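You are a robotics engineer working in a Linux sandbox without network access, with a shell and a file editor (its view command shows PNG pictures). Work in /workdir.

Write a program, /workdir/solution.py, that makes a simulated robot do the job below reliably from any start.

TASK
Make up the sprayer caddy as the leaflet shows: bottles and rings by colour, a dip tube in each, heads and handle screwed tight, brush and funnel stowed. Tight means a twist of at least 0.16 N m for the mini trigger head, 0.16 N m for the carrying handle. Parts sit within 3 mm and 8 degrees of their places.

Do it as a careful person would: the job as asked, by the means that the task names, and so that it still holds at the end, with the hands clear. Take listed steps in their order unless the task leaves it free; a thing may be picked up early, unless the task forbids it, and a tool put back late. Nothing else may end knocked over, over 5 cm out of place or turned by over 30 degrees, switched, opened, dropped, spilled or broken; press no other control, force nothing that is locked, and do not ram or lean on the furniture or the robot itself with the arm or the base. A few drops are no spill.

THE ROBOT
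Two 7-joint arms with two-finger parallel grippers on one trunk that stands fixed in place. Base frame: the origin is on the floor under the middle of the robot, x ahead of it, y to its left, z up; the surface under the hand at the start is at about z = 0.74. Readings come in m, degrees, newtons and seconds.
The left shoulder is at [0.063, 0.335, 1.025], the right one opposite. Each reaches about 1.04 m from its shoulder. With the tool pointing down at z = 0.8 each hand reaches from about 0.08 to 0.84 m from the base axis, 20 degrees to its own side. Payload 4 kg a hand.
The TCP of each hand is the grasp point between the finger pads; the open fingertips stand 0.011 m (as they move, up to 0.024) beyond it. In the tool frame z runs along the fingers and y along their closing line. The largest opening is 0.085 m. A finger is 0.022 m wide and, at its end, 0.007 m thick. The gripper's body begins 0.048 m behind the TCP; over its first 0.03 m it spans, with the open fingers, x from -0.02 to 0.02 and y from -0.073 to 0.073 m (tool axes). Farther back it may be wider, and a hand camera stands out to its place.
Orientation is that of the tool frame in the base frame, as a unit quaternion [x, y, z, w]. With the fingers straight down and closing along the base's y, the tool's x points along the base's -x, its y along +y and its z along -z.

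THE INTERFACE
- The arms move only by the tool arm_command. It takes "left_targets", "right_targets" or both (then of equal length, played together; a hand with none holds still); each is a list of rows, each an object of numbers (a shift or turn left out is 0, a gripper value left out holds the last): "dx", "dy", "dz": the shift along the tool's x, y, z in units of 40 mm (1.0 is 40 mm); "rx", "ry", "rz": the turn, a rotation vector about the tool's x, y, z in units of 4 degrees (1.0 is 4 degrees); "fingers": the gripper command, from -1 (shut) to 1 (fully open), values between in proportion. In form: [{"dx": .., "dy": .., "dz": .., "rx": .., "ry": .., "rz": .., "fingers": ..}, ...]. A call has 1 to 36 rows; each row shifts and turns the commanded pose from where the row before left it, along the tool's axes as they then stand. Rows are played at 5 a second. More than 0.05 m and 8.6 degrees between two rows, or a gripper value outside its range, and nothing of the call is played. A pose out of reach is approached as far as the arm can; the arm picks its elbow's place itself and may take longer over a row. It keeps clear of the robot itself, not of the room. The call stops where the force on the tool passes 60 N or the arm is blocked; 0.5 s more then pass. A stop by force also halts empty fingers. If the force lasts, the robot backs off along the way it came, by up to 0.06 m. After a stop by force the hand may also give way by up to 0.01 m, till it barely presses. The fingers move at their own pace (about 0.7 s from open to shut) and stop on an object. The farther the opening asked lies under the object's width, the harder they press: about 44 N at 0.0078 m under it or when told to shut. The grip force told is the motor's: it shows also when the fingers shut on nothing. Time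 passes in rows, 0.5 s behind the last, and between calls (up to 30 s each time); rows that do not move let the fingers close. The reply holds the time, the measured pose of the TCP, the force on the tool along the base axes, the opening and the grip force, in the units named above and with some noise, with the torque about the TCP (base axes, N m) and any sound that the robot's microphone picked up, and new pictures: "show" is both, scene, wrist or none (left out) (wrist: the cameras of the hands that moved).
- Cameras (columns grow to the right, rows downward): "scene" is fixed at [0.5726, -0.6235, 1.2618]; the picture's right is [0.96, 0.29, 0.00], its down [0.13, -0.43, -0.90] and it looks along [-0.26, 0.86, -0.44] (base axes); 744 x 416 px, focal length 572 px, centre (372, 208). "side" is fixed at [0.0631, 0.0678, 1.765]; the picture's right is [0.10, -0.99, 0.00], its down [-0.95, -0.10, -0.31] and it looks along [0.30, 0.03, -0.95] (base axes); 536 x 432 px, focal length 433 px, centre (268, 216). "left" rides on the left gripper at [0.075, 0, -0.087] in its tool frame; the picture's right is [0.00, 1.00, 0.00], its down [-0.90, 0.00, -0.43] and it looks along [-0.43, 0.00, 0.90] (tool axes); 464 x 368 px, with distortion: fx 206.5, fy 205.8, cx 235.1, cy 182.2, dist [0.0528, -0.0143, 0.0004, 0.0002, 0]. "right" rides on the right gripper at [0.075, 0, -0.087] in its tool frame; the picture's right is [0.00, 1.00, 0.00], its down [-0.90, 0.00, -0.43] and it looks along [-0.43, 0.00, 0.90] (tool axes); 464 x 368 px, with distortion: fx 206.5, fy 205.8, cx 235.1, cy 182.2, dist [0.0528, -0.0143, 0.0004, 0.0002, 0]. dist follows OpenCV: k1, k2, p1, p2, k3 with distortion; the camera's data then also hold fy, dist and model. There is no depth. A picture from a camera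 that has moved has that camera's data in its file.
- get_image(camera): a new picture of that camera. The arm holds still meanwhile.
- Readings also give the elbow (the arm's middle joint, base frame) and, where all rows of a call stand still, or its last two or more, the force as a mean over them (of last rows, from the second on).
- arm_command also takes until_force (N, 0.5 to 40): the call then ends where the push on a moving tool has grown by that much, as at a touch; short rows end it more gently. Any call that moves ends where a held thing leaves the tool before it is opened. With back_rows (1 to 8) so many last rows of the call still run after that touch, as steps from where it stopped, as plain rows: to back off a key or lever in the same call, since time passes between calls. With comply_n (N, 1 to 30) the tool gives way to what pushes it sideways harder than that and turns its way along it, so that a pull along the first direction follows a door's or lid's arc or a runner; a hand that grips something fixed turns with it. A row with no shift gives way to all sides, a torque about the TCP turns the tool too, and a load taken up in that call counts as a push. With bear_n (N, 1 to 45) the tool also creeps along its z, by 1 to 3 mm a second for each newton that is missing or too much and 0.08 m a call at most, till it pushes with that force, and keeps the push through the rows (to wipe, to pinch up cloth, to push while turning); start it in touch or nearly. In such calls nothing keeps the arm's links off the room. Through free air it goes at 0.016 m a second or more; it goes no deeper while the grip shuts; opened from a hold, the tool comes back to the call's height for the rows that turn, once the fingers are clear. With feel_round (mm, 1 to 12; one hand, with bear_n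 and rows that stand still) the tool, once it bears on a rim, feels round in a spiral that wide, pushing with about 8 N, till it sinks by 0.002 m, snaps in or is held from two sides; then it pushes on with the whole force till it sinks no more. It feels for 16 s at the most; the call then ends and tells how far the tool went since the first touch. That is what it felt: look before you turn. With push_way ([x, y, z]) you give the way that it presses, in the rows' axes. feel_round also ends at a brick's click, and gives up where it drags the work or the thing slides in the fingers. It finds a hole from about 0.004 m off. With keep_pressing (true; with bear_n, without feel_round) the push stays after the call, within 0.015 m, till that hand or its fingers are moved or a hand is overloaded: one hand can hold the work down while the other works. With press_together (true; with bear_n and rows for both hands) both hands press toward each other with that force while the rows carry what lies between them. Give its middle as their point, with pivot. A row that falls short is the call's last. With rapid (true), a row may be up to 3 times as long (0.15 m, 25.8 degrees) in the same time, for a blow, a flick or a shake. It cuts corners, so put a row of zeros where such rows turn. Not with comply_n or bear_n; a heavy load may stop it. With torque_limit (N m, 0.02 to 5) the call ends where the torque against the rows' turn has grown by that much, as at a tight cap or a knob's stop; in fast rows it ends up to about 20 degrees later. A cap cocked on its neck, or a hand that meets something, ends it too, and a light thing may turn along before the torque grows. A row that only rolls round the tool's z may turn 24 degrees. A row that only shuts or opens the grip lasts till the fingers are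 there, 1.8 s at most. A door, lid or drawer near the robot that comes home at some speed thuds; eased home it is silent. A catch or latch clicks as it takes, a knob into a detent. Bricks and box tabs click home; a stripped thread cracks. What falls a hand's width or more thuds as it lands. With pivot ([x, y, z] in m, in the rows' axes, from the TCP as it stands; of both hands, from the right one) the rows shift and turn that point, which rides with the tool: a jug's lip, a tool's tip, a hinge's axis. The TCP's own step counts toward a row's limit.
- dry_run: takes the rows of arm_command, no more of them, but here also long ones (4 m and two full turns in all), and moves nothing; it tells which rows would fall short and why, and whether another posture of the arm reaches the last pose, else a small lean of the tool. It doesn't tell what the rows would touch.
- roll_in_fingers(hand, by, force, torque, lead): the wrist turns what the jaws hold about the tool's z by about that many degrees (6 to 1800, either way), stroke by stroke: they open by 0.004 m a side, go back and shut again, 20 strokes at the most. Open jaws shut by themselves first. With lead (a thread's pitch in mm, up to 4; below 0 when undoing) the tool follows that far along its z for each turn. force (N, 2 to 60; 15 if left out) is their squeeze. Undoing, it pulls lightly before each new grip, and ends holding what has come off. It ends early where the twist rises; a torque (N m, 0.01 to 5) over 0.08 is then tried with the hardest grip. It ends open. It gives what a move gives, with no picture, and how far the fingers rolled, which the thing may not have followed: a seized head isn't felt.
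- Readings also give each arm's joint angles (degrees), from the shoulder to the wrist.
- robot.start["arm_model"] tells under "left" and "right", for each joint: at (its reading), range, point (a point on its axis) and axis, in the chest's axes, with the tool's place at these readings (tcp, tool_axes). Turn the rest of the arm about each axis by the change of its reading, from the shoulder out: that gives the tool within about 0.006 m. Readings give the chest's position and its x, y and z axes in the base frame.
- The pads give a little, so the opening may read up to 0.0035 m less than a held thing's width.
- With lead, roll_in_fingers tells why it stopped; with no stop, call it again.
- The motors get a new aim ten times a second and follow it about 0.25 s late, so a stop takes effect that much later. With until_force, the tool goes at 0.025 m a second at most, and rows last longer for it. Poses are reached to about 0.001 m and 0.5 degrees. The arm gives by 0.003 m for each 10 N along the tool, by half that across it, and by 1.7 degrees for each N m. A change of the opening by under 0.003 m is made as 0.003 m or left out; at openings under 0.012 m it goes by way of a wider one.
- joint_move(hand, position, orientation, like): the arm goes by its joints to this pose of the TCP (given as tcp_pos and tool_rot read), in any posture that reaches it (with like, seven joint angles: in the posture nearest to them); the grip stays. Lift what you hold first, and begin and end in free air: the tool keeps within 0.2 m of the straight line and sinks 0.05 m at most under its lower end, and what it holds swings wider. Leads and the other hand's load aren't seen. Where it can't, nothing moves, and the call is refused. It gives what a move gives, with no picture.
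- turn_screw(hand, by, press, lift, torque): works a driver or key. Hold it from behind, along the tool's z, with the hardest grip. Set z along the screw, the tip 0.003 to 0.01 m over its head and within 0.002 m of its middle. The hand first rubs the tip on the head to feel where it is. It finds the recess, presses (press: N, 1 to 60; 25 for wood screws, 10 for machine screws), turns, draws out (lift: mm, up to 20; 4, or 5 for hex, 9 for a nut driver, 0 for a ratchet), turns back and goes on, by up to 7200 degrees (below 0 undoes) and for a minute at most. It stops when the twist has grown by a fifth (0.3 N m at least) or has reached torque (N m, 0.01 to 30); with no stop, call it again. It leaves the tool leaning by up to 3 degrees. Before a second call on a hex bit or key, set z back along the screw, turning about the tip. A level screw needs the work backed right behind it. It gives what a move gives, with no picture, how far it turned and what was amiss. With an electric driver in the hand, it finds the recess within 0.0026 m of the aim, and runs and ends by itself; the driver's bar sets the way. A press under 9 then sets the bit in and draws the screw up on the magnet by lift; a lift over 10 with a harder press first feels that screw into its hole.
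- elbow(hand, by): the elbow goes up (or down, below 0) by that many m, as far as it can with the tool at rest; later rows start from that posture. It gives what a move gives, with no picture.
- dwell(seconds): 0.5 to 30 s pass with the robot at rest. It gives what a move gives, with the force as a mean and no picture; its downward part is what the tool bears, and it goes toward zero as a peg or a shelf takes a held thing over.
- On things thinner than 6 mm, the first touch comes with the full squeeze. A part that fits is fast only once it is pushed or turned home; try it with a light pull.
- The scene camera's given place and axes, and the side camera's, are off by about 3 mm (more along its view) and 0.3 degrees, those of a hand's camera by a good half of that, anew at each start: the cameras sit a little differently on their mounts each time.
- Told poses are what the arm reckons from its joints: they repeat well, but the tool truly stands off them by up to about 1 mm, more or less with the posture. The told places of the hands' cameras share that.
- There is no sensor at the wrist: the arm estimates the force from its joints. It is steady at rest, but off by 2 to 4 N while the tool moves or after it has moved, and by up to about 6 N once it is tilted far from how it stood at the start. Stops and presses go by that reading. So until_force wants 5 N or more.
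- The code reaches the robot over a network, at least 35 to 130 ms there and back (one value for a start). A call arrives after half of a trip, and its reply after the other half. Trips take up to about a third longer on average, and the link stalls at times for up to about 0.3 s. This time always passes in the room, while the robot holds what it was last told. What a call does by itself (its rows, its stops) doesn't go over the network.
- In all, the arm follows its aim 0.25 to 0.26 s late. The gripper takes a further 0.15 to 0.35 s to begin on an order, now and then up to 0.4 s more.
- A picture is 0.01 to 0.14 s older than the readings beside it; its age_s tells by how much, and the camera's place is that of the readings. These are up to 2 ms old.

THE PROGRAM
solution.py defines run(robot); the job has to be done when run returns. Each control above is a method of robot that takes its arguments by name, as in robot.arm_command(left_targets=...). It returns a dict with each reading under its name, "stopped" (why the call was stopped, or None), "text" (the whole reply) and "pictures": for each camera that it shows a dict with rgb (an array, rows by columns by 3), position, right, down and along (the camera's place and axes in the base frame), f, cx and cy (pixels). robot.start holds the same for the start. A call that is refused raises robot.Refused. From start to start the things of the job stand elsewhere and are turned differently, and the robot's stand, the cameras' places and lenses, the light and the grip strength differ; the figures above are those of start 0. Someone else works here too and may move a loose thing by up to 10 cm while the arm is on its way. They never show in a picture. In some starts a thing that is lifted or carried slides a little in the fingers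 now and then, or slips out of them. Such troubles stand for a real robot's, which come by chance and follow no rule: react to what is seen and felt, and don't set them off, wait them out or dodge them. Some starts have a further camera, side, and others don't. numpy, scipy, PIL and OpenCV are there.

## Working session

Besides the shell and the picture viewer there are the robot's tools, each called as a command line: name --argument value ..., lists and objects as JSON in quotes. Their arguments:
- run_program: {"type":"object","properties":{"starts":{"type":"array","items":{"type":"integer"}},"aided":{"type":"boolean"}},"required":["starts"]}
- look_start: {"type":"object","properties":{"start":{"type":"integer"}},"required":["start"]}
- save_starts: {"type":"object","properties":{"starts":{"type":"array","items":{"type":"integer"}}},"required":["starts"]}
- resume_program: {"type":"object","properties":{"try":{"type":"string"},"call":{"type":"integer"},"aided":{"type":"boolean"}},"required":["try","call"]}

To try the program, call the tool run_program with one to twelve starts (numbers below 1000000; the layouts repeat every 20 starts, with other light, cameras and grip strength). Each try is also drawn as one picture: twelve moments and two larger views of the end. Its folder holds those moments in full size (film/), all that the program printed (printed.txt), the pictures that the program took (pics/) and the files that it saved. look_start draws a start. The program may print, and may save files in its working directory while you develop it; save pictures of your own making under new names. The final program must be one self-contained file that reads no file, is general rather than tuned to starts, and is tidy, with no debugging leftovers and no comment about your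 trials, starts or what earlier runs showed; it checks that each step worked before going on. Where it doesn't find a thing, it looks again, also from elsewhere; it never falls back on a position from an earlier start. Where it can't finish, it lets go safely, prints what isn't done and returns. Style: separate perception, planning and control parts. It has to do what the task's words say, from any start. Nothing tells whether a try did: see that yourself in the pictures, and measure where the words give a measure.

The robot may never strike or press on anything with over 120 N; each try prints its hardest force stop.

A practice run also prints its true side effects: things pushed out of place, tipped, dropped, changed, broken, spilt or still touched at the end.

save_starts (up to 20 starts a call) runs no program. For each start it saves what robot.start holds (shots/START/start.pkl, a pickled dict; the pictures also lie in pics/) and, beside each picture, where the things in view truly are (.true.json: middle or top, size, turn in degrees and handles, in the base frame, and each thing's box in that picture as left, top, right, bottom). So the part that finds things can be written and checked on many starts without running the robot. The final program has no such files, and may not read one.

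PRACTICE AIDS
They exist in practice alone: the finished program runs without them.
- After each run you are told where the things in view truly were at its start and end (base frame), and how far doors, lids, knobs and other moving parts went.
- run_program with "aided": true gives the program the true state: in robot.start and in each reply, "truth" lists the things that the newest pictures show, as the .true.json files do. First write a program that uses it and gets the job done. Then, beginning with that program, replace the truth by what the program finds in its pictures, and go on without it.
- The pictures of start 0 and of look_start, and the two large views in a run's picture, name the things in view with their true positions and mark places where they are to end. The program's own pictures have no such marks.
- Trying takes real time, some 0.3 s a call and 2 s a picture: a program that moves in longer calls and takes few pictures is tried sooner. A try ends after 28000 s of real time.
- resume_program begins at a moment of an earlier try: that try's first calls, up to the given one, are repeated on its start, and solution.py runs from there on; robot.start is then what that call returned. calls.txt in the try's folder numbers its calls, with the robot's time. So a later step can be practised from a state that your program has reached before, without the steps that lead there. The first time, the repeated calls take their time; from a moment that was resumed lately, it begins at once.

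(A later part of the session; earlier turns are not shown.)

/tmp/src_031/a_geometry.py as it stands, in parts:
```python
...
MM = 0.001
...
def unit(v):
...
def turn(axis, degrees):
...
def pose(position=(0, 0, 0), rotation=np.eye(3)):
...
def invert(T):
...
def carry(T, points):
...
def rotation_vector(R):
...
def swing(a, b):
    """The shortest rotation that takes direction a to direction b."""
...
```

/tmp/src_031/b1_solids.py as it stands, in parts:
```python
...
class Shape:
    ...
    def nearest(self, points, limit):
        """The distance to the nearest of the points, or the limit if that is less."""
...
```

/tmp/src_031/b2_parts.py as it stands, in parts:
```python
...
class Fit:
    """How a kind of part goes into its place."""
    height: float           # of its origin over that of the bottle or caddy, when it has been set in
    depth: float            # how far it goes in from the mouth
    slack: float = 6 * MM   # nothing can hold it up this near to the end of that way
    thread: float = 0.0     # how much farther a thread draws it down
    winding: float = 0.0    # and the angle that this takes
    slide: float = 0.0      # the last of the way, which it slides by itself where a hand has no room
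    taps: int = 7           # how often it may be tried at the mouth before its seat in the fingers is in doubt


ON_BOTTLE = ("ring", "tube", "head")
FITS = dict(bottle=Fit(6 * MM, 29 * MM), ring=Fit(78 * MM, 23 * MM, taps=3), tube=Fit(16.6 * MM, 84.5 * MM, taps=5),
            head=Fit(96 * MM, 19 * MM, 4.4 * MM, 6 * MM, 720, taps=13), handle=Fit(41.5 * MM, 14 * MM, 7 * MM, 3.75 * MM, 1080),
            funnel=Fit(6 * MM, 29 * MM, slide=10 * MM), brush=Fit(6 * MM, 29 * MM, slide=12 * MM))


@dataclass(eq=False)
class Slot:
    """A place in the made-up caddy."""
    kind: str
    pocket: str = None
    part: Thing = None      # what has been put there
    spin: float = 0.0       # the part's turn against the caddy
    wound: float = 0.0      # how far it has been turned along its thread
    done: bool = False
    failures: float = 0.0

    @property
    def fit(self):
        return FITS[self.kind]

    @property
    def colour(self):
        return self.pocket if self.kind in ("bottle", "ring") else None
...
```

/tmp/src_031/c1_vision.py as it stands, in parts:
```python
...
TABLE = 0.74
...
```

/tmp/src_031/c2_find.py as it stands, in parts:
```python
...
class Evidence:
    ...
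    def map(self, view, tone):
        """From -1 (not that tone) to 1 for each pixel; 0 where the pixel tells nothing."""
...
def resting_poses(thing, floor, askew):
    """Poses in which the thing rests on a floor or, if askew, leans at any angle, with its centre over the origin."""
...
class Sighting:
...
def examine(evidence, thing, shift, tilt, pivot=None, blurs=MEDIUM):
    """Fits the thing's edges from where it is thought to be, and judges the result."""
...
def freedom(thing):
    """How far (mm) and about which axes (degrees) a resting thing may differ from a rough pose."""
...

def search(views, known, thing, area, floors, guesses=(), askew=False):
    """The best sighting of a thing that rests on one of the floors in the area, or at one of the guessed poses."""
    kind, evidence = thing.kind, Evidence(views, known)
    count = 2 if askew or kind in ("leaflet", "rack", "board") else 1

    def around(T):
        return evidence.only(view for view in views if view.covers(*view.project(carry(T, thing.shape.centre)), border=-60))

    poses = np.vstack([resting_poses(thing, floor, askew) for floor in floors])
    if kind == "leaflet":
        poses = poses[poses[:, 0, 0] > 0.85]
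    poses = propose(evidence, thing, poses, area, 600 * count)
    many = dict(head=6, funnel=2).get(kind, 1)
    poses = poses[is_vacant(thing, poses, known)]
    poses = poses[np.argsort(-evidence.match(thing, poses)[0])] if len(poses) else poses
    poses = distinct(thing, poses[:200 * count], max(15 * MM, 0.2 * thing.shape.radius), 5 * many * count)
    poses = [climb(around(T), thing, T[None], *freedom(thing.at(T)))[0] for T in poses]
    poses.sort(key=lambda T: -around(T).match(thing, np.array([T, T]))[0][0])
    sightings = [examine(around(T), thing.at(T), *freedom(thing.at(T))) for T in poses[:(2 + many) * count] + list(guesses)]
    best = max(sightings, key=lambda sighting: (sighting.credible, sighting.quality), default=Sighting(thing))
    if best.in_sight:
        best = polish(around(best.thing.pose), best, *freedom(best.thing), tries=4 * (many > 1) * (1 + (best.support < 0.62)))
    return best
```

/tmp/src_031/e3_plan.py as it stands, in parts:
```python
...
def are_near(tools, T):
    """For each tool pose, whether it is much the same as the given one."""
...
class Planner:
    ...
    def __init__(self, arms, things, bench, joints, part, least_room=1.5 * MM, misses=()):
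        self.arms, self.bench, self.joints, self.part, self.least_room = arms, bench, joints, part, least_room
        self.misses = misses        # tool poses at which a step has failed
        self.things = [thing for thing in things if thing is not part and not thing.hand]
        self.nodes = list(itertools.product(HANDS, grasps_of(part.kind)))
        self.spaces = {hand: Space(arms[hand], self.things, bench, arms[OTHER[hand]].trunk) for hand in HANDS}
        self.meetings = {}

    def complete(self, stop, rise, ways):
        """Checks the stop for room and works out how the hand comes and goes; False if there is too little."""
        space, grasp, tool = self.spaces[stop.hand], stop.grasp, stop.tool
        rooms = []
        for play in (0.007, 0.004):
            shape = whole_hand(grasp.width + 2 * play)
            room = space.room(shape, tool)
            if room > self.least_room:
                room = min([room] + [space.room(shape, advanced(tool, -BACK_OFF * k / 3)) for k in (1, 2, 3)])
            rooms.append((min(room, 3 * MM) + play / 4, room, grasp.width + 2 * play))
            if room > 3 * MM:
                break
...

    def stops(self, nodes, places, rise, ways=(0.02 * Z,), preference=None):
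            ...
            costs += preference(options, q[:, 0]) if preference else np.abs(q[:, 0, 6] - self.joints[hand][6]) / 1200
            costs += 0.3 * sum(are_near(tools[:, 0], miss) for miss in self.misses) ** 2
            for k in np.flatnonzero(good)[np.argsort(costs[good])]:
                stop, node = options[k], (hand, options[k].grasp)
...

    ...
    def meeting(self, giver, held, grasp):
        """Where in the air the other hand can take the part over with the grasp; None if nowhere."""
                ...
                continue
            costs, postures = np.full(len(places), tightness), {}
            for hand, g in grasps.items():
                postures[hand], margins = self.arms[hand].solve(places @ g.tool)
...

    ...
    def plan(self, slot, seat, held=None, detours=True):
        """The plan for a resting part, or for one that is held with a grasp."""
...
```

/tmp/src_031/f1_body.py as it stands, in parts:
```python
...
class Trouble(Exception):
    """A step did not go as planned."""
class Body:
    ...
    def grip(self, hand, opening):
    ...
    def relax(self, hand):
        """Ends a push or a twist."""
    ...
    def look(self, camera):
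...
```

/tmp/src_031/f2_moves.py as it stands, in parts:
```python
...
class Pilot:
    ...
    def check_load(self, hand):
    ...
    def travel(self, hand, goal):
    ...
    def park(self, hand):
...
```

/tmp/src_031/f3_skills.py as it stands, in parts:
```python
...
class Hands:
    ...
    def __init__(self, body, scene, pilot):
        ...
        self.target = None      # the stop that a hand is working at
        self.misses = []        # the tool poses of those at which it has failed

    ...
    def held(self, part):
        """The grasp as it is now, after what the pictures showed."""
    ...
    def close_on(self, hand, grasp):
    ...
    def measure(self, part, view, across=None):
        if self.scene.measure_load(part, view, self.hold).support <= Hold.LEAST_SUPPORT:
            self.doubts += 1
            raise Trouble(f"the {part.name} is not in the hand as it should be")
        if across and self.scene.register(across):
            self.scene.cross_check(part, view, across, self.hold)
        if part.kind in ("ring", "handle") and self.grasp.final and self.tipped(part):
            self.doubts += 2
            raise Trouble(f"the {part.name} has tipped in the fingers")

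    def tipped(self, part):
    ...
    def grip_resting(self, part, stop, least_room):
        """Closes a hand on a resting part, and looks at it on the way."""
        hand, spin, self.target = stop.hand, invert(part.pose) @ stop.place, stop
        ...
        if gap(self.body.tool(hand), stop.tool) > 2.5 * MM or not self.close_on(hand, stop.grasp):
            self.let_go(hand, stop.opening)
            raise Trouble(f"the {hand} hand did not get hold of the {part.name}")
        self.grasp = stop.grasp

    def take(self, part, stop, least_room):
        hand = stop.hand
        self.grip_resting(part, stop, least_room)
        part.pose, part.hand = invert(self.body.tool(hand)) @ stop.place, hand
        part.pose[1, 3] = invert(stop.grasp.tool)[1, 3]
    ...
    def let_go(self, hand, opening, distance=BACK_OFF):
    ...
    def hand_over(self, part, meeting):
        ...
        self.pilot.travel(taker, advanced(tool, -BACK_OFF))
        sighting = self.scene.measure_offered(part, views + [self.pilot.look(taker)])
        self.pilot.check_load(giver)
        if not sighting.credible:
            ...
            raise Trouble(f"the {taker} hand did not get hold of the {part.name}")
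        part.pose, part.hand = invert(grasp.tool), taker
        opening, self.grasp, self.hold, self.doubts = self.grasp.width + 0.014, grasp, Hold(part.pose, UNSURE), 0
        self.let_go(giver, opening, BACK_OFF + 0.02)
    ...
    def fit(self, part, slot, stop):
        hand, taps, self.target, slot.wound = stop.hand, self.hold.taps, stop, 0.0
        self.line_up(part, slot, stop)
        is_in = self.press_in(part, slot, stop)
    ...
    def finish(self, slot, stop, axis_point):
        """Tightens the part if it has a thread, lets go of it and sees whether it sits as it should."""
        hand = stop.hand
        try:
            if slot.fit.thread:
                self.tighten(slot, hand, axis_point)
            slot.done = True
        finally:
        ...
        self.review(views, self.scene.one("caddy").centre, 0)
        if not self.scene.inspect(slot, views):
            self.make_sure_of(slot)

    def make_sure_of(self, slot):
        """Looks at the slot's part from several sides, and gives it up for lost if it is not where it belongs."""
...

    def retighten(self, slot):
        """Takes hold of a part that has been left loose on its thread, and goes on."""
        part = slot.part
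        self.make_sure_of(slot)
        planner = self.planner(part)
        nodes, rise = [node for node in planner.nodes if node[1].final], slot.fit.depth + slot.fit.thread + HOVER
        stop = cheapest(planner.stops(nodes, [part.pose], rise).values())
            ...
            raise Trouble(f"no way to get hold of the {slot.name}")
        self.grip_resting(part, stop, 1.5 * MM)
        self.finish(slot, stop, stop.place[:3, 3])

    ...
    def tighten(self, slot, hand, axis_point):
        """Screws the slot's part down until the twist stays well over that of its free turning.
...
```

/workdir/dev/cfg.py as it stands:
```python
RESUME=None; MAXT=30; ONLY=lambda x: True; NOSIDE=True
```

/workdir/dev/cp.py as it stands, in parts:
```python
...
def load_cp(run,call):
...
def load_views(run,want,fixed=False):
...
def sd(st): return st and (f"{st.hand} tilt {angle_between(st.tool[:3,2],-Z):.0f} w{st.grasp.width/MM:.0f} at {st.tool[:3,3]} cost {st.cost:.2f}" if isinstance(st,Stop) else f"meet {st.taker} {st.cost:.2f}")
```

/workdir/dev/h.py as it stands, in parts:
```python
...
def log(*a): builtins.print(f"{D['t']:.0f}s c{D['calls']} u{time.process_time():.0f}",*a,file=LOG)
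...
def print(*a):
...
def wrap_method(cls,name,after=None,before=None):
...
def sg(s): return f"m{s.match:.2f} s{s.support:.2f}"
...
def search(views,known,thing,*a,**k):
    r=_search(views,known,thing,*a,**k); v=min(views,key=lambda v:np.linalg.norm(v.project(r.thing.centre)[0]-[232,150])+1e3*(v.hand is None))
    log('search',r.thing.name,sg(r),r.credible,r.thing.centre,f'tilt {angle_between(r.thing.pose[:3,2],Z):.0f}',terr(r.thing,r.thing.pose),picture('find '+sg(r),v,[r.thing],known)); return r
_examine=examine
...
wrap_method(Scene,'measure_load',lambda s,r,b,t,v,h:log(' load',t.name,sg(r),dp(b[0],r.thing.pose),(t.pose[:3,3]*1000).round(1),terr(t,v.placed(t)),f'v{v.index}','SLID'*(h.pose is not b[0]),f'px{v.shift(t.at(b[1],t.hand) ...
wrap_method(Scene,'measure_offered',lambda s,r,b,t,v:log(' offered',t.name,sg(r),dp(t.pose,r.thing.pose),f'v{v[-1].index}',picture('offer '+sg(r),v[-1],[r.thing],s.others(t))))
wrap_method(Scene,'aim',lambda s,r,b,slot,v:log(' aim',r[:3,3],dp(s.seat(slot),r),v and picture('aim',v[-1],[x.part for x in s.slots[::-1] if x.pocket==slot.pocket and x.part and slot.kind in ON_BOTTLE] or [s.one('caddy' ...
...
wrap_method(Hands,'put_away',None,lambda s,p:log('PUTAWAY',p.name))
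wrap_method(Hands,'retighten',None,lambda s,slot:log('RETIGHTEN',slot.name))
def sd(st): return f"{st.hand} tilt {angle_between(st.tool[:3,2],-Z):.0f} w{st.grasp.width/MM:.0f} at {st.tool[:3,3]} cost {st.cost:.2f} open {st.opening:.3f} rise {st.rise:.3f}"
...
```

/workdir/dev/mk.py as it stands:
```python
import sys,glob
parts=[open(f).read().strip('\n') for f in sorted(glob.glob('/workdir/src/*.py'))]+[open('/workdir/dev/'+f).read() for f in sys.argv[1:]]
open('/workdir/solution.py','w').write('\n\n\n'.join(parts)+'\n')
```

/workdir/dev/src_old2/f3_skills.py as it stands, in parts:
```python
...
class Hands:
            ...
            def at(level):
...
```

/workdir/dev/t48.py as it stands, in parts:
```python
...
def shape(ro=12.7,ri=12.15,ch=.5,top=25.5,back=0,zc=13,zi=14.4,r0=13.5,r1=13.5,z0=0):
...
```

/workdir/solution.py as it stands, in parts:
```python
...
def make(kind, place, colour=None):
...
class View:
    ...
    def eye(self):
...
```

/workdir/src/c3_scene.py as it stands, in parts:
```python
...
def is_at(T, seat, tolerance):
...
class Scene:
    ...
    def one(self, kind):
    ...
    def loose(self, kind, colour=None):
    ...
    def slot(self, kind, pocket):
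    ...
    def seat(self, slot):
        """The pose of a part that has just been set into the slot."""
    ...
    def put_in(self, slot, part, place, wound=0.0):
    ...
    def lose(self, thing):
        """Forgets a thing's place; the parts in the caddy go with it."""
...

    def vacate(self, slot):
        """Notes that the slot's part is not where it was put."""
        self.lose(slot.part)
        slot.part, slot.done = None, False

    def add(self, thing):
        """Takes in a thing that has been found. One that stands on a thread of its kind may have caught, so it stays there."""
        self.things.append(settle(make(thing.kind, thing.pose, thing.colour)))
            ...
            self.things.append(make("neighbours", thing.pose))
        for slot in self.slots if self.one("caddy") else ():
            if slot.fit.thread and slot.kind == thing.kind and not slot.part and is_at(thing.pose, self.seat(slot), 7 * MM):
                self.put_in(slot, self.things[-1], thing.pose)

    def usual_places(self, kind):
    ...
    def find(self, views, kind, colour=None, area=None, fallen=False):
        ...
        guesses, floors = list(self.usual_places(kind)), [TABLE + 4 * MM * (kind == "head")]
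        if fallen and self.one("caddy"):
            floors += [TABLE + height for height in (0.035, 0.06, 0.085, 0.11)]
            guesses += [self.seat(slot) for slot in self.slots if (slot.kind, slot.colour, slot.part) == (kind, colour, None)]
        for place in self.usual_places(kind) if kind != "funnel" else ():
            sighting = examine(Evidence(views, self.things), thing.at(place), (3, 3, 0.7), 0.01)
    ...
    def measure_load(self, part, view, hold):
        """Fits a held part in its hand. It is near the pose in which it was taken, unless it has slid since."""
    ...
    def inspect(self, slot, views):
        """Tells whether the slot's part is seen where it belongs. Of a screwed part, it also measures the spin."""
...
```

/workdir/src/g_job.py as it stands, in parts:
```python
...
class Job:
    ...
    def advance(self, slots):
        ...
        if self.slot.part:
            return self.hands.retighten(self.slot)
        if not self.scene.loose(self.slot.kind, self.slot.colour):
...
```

```bash
cd /workdir; cat > dev/ed.py <<'E'
def sub(f,a,b,n=1):
    s=open('/workdir/'+(f if '/' in f else 'src/'+f)).read(); assert s.count(a)==n,(f,a[:80],s.count(a)); open('/workdir/'+(f if '/' in f else 'src/'+f),'w').write(s.replace(a,b))
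E
python3 - <<'E'
import sys; sys.path.insert(0,'dev')
from ed import sub
sub('c2_find.py','''def search(views, known''','''def is_plausible(sighting, known):
    """Whether enough is seen of a thing that may lie anyhow, and it keeps out of the known things."""
    points = carry(sighting.thing.pose, sighting.thing.shape.probes)
    return sighting.edges >= 60 and all(other.hand or other.shape.nearest(carry(invert(other.pose), points), 0) > -6 * MM
                                        for other in known)


def search(views, known''')
sub('c2_find.py','''    sightings = [examine(around(T), thing.at(T), *freedom(thing.at(T))) for T in poses[:(2 + many) * count] + list(guesses)]
''','''    sightings = [sighting for sighting in map(examine_at, poses[:(2 + many) * count]) if not askew or is_plausible(sighting, known)]
    sightings += map(examine_at, guesses)
''')
sub('c2_find.py','''    poses = np.vstack([resting_poses(thing, floor, askew) for floor in floors])
''','''    def examine_at(T):
        return examine(around(T), thing.at(T), *freedom(thing.at(T)))

    poses = np.vstack([resting_poses(thing, floor, askew) for floor in floors])
''')
sub('b2_parts.py','''    done: bool = False
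    failures''','''    tried: bool = False     # whether a part has been held over its mouth, and so may have dropped in
    done: bool = False
    failures''')
sub('c3_scene.py','''        """Takes in a thing that has been found. One that stands on a thread of its kind may have caught, so it stays there."""''',
'''        """Takes in a thing that has been found. One that has dropped into a slot of its kind stays there."""''')
sub('c3_scene.py','''        for slot in self.slots if self.one("caddy") else ():
            if slot.fit.thread and slot.kind == thing.kind and not slot.part and is_at(thing.pose, self.seat(slot), 7 * MM):
                self.put_in(slot, self.things[-1], thing.pose)
''','''        for slot in self.tried_slots(thing):
            if is_at(thing.pose, self.seat(slot), 7 * MM if slot.fit.thread else 4 * MM):
                self.put_in(slot, self.things[-1], thing.pose)

    def tried_slots(self, thing):
        """The empty slots into which a thing may have dropped."""
        return [slot for slot in self.slots
                if slot.tried and not slot.part and (slot.kind, slot.colour) == (thing.kind, thing.colour) and self.one("caddy")]
''')
sub('c3_scene.py','''        if fallen and self.one("caddy"):
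            floors += [TABLE + height for height in (0.035, 0.06, 0.085, 0.11)]
            guesses += [self.seat(slot) for slot in self.slots if (slot.kind, slot.colour, slot.part) == (kind, colour, None)]
''','''        if fallen:
            floors += [TABLE + height for height in (0.035, 0.06, 0.085, 0.11)]
            guesses += [self.seat(slot) for slot in self.tried_slots(thing)]
''')
sub('e3_plan.py','''        self.misses = misses        # tool poses at which a step has failed''','''        self.misses = misses        # tool poses at which a step has failed; for a handover, the taker's as the giver sees it''')
sub('e3_plan.py','''            costs, postures = np.full(len(places), tightness), {}
''','''            costs, postures = tightness + self.bad_luck(np.array([invert(held.tool) @ turned_grasp.tool] * len(places))), {}
''')
sub('e3_plan.py','''            costs += 0.3 * sum(are_near(tools[:, 0], miss) for miss in self.misses) ** 2
''','''            costs += self.bad_luck(tools[:, 0])
''')
sub('e3_plan.py','''    def complete(self, stop, rise, ways):''','''    def bad_luck(self, tools):
        """For each tool pose, a cost that grows with the failures at poses like it."""
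        return 0.3 * sum((are_near(tools, miss) for miss in self.misses), np.zeros(len(tools))) ** 2

    def complete(self, stop, rise, ways):''')
sub('f3_skills.py','''        self.misses = []        # the tool poses of those at which it has failed''','''        self.misses = []        # the tool poses at which it has failed, for the planner to avoid''')
sub('f3_skills.py','''        """Closes a hand on a resting part, and looks at it on the way."""''','''        """Closes a hand on a resting part, and looks at it on the way; False if the fingers do not find it."""''')
sub('f3_skills.py','''            self.let_go(hand, stop.opening)
            raise Trouble(f"the {hand} hand did not get hold of the {part.name}")
        self.grasp = stop.grasp

''','''            self.let_go(hand, stop.opening)
            return False
        self.grasp = stop.grasp
        return True

''')
sub('f3_skills.py','''        self.grip_resting(part, stop, least_room)
        part.pose''','''        if not self.grip_resting(part, stop, least_room):
            raise Trouble(f"the {hand} hand did not get hold of the {part.name}")
        part.pose''')
sub('f3_skills.py','''        self.doubts += 1
        self.pilot.park(taker)
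        self.pilot.travel(giver, meeting.place @ invert(part.pose))
        self.body.grip(taker, grasp.width + 0.014)
''','''        self.doubts += 1
        self.misses.append(invert(self.grasp.tool) @ grasp.tool)        # until it has worked
        self.pilot.park(taker)
        self.pilot.travel(giver, meeting.place @ invert(part.pose))
        own = self.pilot.look(giver)
        self.scene.measure_load(part, own, self.hold)
        self.body.grip(taker, grasp.width + 0.014)
''')
sub('f3_skills.py','''views + [self.pilot.look(taker)])
        self.pilot.check_load(giver)''','''views + [self.pilot.look(taker)], own)
        self.pilot.check_load(giver)''')
sub('f3_skills.py','''        part.pose, part.hand = invert(grasp.tool), taker
''','''        self.misses.pop()
        part.pose, part.hand = invert(grasp.tool), taker
''')
sub('f3_skills.py','''        hand, taps, self.target, slot.wound = stop.hand, self.hold.taps, stop, 0.0
''','''        hand, taps, self.target = stop.hand, self.hold.taps, stop
        slot.wound, slot.tried = 0.0, True
''')
sub('f3_skills.py','''        """Tightens the part if it has a thread, lets go of it and sees whether it sits as it should."""
        hand = stop.hand
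        try:
            if slot.fit.thread:
                self.tighten(slot, hand, axis_point)
            slot.done = True''','''        """Tightens the part if it has a thread, lets go of it and finds out whether it sits as it should."""
        hand = stop.hand
        try:
            if slot.fit.thread:
                self.tighten(slot, hand, axis_point)
            elif slot.fit.hardly_shows:
                self.feel_for(slot, stop)
            slot.done = True''')
sub('f3_skills.py','''        if not self.scene.inspect(slot, views):
            self.make_sure_of(slot)

''','''        if not slot.fit.hardly_shows and not self.scene.inspect(slot, views):
            self.make_sure_of(slot)

    def feel_for(self, slot, stop):
        """Opens the fingers and closes them again: a part that is in its slot is still between them."""
        self.body.relax(stop.hand)
        self.body.grip(stop.hand, stop.opening)
        if not self.close_on(stop.hand, stop.grasp):
            self.scene.vacate(slot, for_sure=True)
            raise Trouble(f"the {slot.name} is not in its place")

''')
sub('f3_skills.py','''    def retighten(self, slot):
        """Takes hold of a part that has been left loose on its thread, and goes on."""
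        part = slot.part
        self.make_sure_of(slot)
        planner = self.planner(part)
''','''    def go_on(self, slot):
        """Sees to a part that is in its slot unfinished: one that has dropped in, or has been left loose on its thread."""
        if not slot.fit.hardly_shows:
            self.make_sure_of(slot)
        if slot.fit.thread or slot.fit.hardly_shows:
            self.take_up_again(slot)
        slot.done = True

    def take_up_again(self, slot):
        part = slot.part
        planner = self.planner(part)
''')
sub('f3_skills.py','''        self.grip_resting(part, stop, 1.5 * MM)
        self.finish''','''        if not self.grip_resting(part, stop, 1.5 * MM):
            if slot.fit.hardly_shows:
                self.scene.vacate(slot, for_sure=True)
            raise Trouble(f"the {stop.hand} hand did not get hold of the {slot.name}")
        self.finish''')
sub('c3_scene.py','''    def vacate(self, slot):
        """Notes that the slot's part is not where it was put."""
        self.lose(slot.part)
        slot.part, slot.done = None, False
''','''    def vacate(self, slot, for_sure=False):
        """Notes that the slot's part is not where it was put."""
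        self.lose(slot.part)
        slot.part, slot.done, slot.tried = None, False, not for_sure
''')
sub('b2_parts.py','''    taps: int = 7           # how often it may be tried at the mouth before its seat in the fingers is in doubt
''','''    taps: int = 7           # how often it may be tried at the mouth before its seat in the fingers is in doubt
    hardly_shows: bool = False      # whether, once it is in, pictures cannot tell it from the empty place
''')
sub('b2_parts.py','''FITS = dict(bottle=Fit(6 * MM, 29 * MM), ring=Fit(78 * MM, 23 * MM, taps=3), tube=Fit(16.6 * MM, 84.5 * MM, taps=5),
            head=Fit(96 * MM, 19 * MM, 4.4 * MM, 6 * MM, 720, taps=13), handle=Fit(41.5 * MM, 14 * MM, 7 * MM, 3.75 * MM, 1080),
            funnel=Fit(6 * MM, 29 * MM, slide=10 * MM), brush=Fit(6 * MM, 29 * MM, slide=12 * MM))
''','''FITS = dict(bottle=Fit(6 * MM, 29 * MM),
            ring=Fit(78 * MM, 23 * MM, taps=3),
            tube=Fit(16.6 * MM, 84.5 * MM, taps=5, hardly_shows=True),
            head=Fit(96 * MM, 19 * MM, 4.4 * MM, 6 * MM, 720, taps=13),
            handle=Fit(41.5 * MM, 14 * MM, 7 * MM, 3.75 * MM, 1080),
            funnel=Fit(6 * MM, 29 * MM, slide=10 * MM),
            brush=Fit(6 * MM, 29 * MM, slide=12 * MM))
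''')
sub('g_job.py','self.hands.retighten(self.slot)','self.hands.go_on(self.slot)')
sub('dev/h.py',"wrap_method(Hands,'retighten'","wrap_method(Hands,'go_on'")
sub('dev/h.py',"lambda s,r,b,t,v:log(' offered'","lambda s,r,b,t,v,o:log(' offered'")
sub('dev/h.py',"log('search',r.thing.name,sg(r),r.credible,","log('search',r.thing.name,sg(r),r.credible,r.edges,")
E
grep -n "class Fit" -A12 src/b2_parts.py | head -20
```

```text
147:class Fit:
148-    """How a kind of part goes into its place."""
149-    height: float           # of its origin over that of the bottle or caddy, when it has been set in
150-    depth: float            # how far it goes in from the mouth
151-    slack: float = 6 * MM   # nothing can hold it up this near to the end of that way
152-    thread: float = 0.0     # how much farther a thread draws it down
153-    winding: float = 0.0    # and the angle that this takes
154-    slide: float = 0.0      # the last of the way, which it slides by itself where a hand has no room
155-    taps: int = 7           # how often it may be tried at the mouth before its seat in the fingers is in doubt
156-    hardly_shows: bool = False      # whether, once it is in, pictures cannot tell it from the empty place
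157-
158-
159-ON_BOTTLE = ("ring", "tube", "head")
```

```bash
cd /workdir; awk '{t=$1+0} t>=925 && t<=1000' runs/031_start39/log.txt | grep -v "\. off" | cut -c1-190 | sed 's/q \[.*\]//' | tail -62; for s in runs/031_*; do grep "recheck caddy" $s/log.txt | awk -F'd\\[' '{print $2}' | sed 's/\] r\[/ /; s/\].*//' | awk -v s=$s '{x+=$1;y+=$2;r+=$6; if($6*$6>m*m)m=$6} END{print s, x,y,r,"max step",m}'; done
```

```text
926s c573 u82    . arm_c l 26 {'bear_n': 12, 'torque_limit': 0.35} [0.5697 0.1424 0.8899] F [-3.7, 2.1, 12.4] Mz 0.04 w 0.0181 25.4 
926s c573 u82   wind 550.3 twist 0.04 w0.0181
926s c574 u82    . arm_c l 1  [0.5697 0.1422 0.89  ] F [-1.9, 2.0, 6.6] Mz -0.02 w 0.0181 25.5 
928s c575 u82    . arm_c l 1  [0.5697 0.1424 0.8901] F [-0.2, 0.6, -0.7] Mz 0.0 w 0.0853 0.2 
929s c576 u82    . arm_c l 1  [0.5695 0.142  0.886 ] F [-0.2, -0.4, -1.0] Mz 0.06 w 0.0853 0.1 
935s c577 u82    . arm_c l 24  [0.5705 0.1415 0.8902] F [2.2, 0.2, 0.0] Mz -0.01 w 0.0853 0.0 
937s c578 u82    . arm_c l 1  [0.5704 0.1415 0.8902] F [2.3, 0.2, -0.1] Mz -0.01 w 0.0181 26.2 
941s c579 u82    . arm_c l 17 {'bear_n': 12, 'torque_limit': 0.35} [0.57   0.1418 0.8887] F [-3.2, 0.8, 13.8] Mz -0.05 w 0.0181 25.8 
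941s c579 u82   wind 659.9 twist -0.05 w0.0181
942s c580 u82    . arm_c l 5 {'bear_n': 18.0} [0.5704 0.1419 0.8885] F [-3.2, 0.5, 18.5] Mz 0.04 w 0.0181 26.1 
942s c580 u82   wind 669.6 twist 0.04 w0.0181
944s c581 u82    . arm_c l 5 {'bear_n': 18.0} [0.5706 0.1419 0.8887] F [-3.4, 2.2, 18.1] Mz 0.07 w 0.0181 25.6 
944s c581 u82   wind 679.6 twist 0.07 w0.0181
946s c582 u82    . arm_c l 5 {'bear_n': 18.0} [0.5709 0.142  0.8885] F [-2.2, -0.4, 17.4] Mz 0.02 w 0.0181 26.1 
946s c582 u82   wind 689.9 twist 0.02 w0.0181
947s c583 u82    . arm_c l 5 {'bear_n': 18.0} [0.5706 0.1421 0.8883] F [-2.4, 2.0, 17.3] Mz 0.04 w 0.0181 25.9 
947s c583 u82   wind 699.8 twist 0.04 w0.0181
949s c584 u82    . arm_c l 5 {'bear_n': 18.0} [0.5709 0.1421 0.8883] F [-3.3, 4.0, 18.7] Mz 0.05 w 0.0181 25.9 
949s c584 u82   wind 709.3 twist 0.05 w0.0181
950s c585 u82    . arm_c l 3 {'bear_n': 18.0} [0.5707 0.1424 0.8882] F [-3.4, 3.6, 17.5] Mz 0.2 w 0.0185 26.3 
950s c585 u82   wind 713.2 twist 0.2 w0.0185
951s c586 u82    . arm_c l 3 {'bear_n': 18.0} [0.571  0.143  0.8878] F [-3.9, 3.7, 18.3] Mz 0.28 w 0.0185 26.5 
951s c586 u82   wind 717.1 twist 0.28 w0.0185
952s c587 u82    . arm_c l 1  [0.5711 0.1431 0.8878] F [-1.6, 3.0, 9.5] Mz 0.22 w 0.0185 26.0 
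954s c588 u82    . arm_c l 1  [0.5711 0.1434 0.8878] F [2.4, 0.8, -1.6] Mz -0.01 w 0.0853 0.0 
954s c589 u82    . arm_c l 1  [0.5704 0.1422 0.8809] F [1.8, -0.1, -0.9] Mz -0.04 w 0.0853 0.0 
960s c590 u82    . arm_c l 24  [0.5702 0.1417 0.8885] F [-0.1, -1.2, -0.6] Mz -0.09 w 0.0853 0.1 
962s c591 u82    . arm_c l 1  [0.5699 0.1425 0.8883] F [0.3, -0.7, -2.0] Mz 0.07 w 0.0185 25.7 
964s c592 u82    . arm_c l 4 {'bear_n': 18.0} [0.5712 0.1428 0.8874] F [-3.9, 2.6, 18.2] Mz 0.12 w 0.0181 25.9 
965s c593 u82    . arm_c l 3 {'bear_n': 18.0} [0.5715 0.1429 0.8873] F [-3.2, 2.4, 18.3] Mz 0.39 w 0.0185 26.3 
965s c593 u82   wind 720.6 twist 0.39 w0.0185
966s c594 u82    . arm_c l 3 {'bear_n': 18.0} [0.5723 0.1434 0.8874] F [-2.8, 2.5, 18.3] Mz 0.39 w 0.0185 27.0 
966s c594 u82   wind 724.5 twist 0.39 w0.0185
967s c595 u82    . arm_c l 3 {'bear_n': 18.0} [0.5732 0.1439 0.8872] F [-0.3, 4.5, 17.1] Mz 0.4 w 0.0185 26.9 
967s c595 u82   wind 728.5 twist 0.4 w0.0185
967s c595 u82  tight head from -105 turned 728 spin 67
968s c596 u82    . arm_c l 1  [0.5734 0.1443 0.8872] F [-1.9, 0.9, 9.6] Mz 0.34 w 0.0185 26.9 
969s c597 u82    . arm_c l 1  [0.5736 0.1444 0.8873] F [2.2, 0.1, -1.3] Mz -0.09 w 0.0319 0.1 
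972s c598 u82    . arm_c l 5 {'until_force': 12.0} [0.5724 0.1441 0.9256] F [0.1, -0.6, -4.0] Mz -0.15 w 0.0319 0.0 
973s c599 u82    . arm_c l 2  [0.5724 0.1441 0.9249] F [-0.1, -0.6, -4.0] Mz -0.17 w 0.0319 0.1 
973s c600 u82  recheck caddy False m-0.26 s0.39 d[0. 0. 0.] r[0. 0. 0.]  v117 ov138
973s c600 u82 PRINT Not where it was: caddy.
974s c601 u82    . arm_c l 1  [0.5723 0.1438 0.9249] F [0.5, 0.4, -3.3] Mz -0.15 w 0.0853 0.0 
976s c602 u82    . arm_c l 4  [0.4483 0.1322 0.9496] F [2.6, -1.0, -1.7] Mz -0.09 w 0.0853 0.1 
977s c603 u82    . arm_c l 2  [0.4483 0.1321 0.9497] F [2.7, -1.3, -1.7] Mz -0.05 w 0.0853 0.0 
978s c605 u83    . arm_c l 3  [0.5483 0.1929 0.949 ] F [0.1, -1.6, -0.2] Mz -0.04 w 0.0853 0.1 
979s c606 u83    . arm_c l 2  [0.5483 0.1924 0.9491] F [0.2, -1.3, -0.2] Mz -0.05 w 0.0853 0.1 
981s c608 u83    . arm_c l 3  [0.4488 0.2518 0.9498] F [1.4, -1.8, -2.5] Mz 0.09 w 0.0853 0.0 
982s c609 u83    . arm_c l 2  [0.4489 0.2517 0.9499] F [1.5, -1.9, -2.4] Mz 0.1 w 0.0853 0.0 
982s c610 u85 search caddy m-0.15 s0.67 True [0.5292 0.2009 0.8111] tilt 0  ov139
982s c610 u85 HUNT caddy None 0
982s c610 u86 TAKE head right tilt 6 w27 at [0.695  0.0281 0.7735] cost 0.27 open 0.041 rise 0.016 0.0015
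989s c611 u86    . arm_c l 11  [0.5616 0.3444 1.4199] F [3.4, -2.6, -2.5] Mz 0.42 w 0.0853 0.1 
990s c612 u86    . arm_c r 1  [ 0.5601 -0.3448  1.4199] F [-1.4, -0.1, -0.7] Mz 0.3 w 0.0407 0.1 
994s c613 u86    . arm_c r 15  [0.628  0.0184 0.8955] F [-0.3, -1.1, 1.6] Mz -0.03 w 0.0407 0.1 
996s c614 u86    . arm_c r 2  [0.628  0.0184 0.8948] F [-0.3, -1.5, 1.6] Mz -0.02 w 0.0407 0.0 
996s c615 u86  recheck funnel True m-0.45 s0.38 d[0. 0. 0.] r[0. 0. 0.]  v121 
996s c615 u86  recheck head True m0.32 s0.80 d[0. 0. 0.] r[0. 0. 0.]  v121 ov140
runs/031_start34 1.6 -1.2 -1.1 max step -0.5
runs/031_start35 2.5 6.8 -4.8 max step -4.7
runs/031_start37 0.2 -0.6 -3.6 max step -2.5
runs/031_start38 0.4 1.1 -0.3 max step -0.4
runs/031_start39 -1.3 -0.7 -0.7 max step -0.6
runs/031_start40 -1.8 5.1 -3.5 max step -3.1
runs/031_start41 4.1 1.7 -0.3 max step -0.2
runs/031_start42 8.3 5 -5.7 max step -4.9
runs/031_start43 1.6 1.6 -1.2 max step -0.4
runs/031_start44 1.7 0.2 -2.6 max step -1.7
```

```bash
cd /workdir; ls runs/031_start38/cp | tr '\n' ' '; cat > dev/t69.py <<'E'
from cp import *
j=load_cp('031_start38',693); sc=j.scene
slot=next(s for s in sc.slots if s.kind=='head' and not s.done); part=sc.loose('head')[0]
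part.pose=pose([0.3586,0.2761,0.7538],turn(Z,30)@swing(unit([0,1,-0.1]),Z))
for k in range(4):
    t=time.time(); p=j.hands.planner(part).plan(slot,sc.seat(slot)); print(f'{time.time()-t:.1f}',p.cost,sd(p.start),sd(p.step))
    if isinstance(p.step,Meeting): 
        rel=invert(p.start.grasp.tool)@p.step.grasp.tool; print(rel[:3,3],np.degrees(rotation_vector(rel[:3,:3]))); j.hands.misses.append(rel)
# ghost test
V=load_views('031_start44',range(150,160))
for i,v in V.items(): print(i,v.hand,v.pose[:3,3])
E
python3 dev/t69.py; grep -n "ov171\|ov170" runs/031_start44/log.txt | cut -c1-100; grep -c . runs/031_start44/log.txt
```

```text
101.pkl 1032.pkl 1069.pkl 1101.pkl 131.pkl 162.pkl 191.pkl 219.pkl 247.pkl 277.pkl 306.pkl 334.pkl 362.pkl 40.pkl 401.pkl 508.pkl 601.pkl 693.pkl 72.pkl 1.0 2.051173936421105 right tilt 6 w27 at [0.358 0.277 0.771] cost 0.58 meet left 0.27
[-0.056  0.     0.017] [69.282 69.282 69.282]
0.6 2.1113164249236034 right tilt 6 w27 at [0.358 0.277 0.771] cost 0.58 meet left 0.25
[-0.056  0.     0.017] [-69.282  69.282 -69.282]
0.7 2.14662836565818 right tilt 6 w27 at [0.358 0.277 0.771] cost 0.73 meet left 0.21
[0.056 0.    0.017] [ 69.282 -69.282 -69.282]
0.9 2.171322709190342 right tilt 6 w27 at [0.358 0.277 0.771] cost 0.73 meet left 0.16
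[0.056 0.    0.017] [-69.282 -69.282  69.282]
150 right [ 0.539 -0.021  1.11 ]
151 right [ 0.448 -0.018  1.107]
152 right [ 0.529 -0.232  1.035]
153 right [ 0.629 -0.173  1.035]
154 right [ 0.529 -0.113  1.035]
155 left [0.521 0.015 1.036]
156 left [0.617 0.076 1.037]
157 left [0.517 0.135 1.036]
158 left [0.51  0.163 1.036]
159 left [0.61  0.224 1.036]
860:921s c614 u120 search tube m-0.50 s0.26 False [0.481  0.0806 0.7472] tilt 90  ov170
861:921s c614 u122 search tube m-0.10 s0.60 True [0.4789 0.121  0.782 ] tilt 23  ov171
1703
```

```bash
cd /workdir; cat > dev/t70.py <<'E'
from cp import *
V=load_views('031_start44',range(155,158)); vs=list(V.values())
known=vs[-1].things; tube=make('tube',np.eye(4))
floors=[TABLE]+[TABLE+h for h in (0.035,0.06,0.085,0.11)]
for c in ([.4757,.0864],[.50,.08],[.48,.11]):
    area=np.array(c)+[[-.1],[.1]]
    s=search(vs,known,tube,area,floors,(),True); print(s.credible,round(s.support,2),s.edges,s.thing.centre)
E
python3 dev/t70.py; sed -i 's/NOSIDE=True/NOSIDE=False/' dev/cfg.py; cat dev/cfg.py; python3 dev/mk.py cfg.py h.py; python3 -c "import ast;ast.parse(open('solution.py').read())"
```

```text
False 0.27 273 [0.501 0.102 0.814]
False 0.16 248 [ 0.405 -0.023  0.888]
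False 0.27 269 [0.517 0.106 0.817]
RESUME=None; MAXT=30; ONLY=lambda x: True; NOSIDE=False
```

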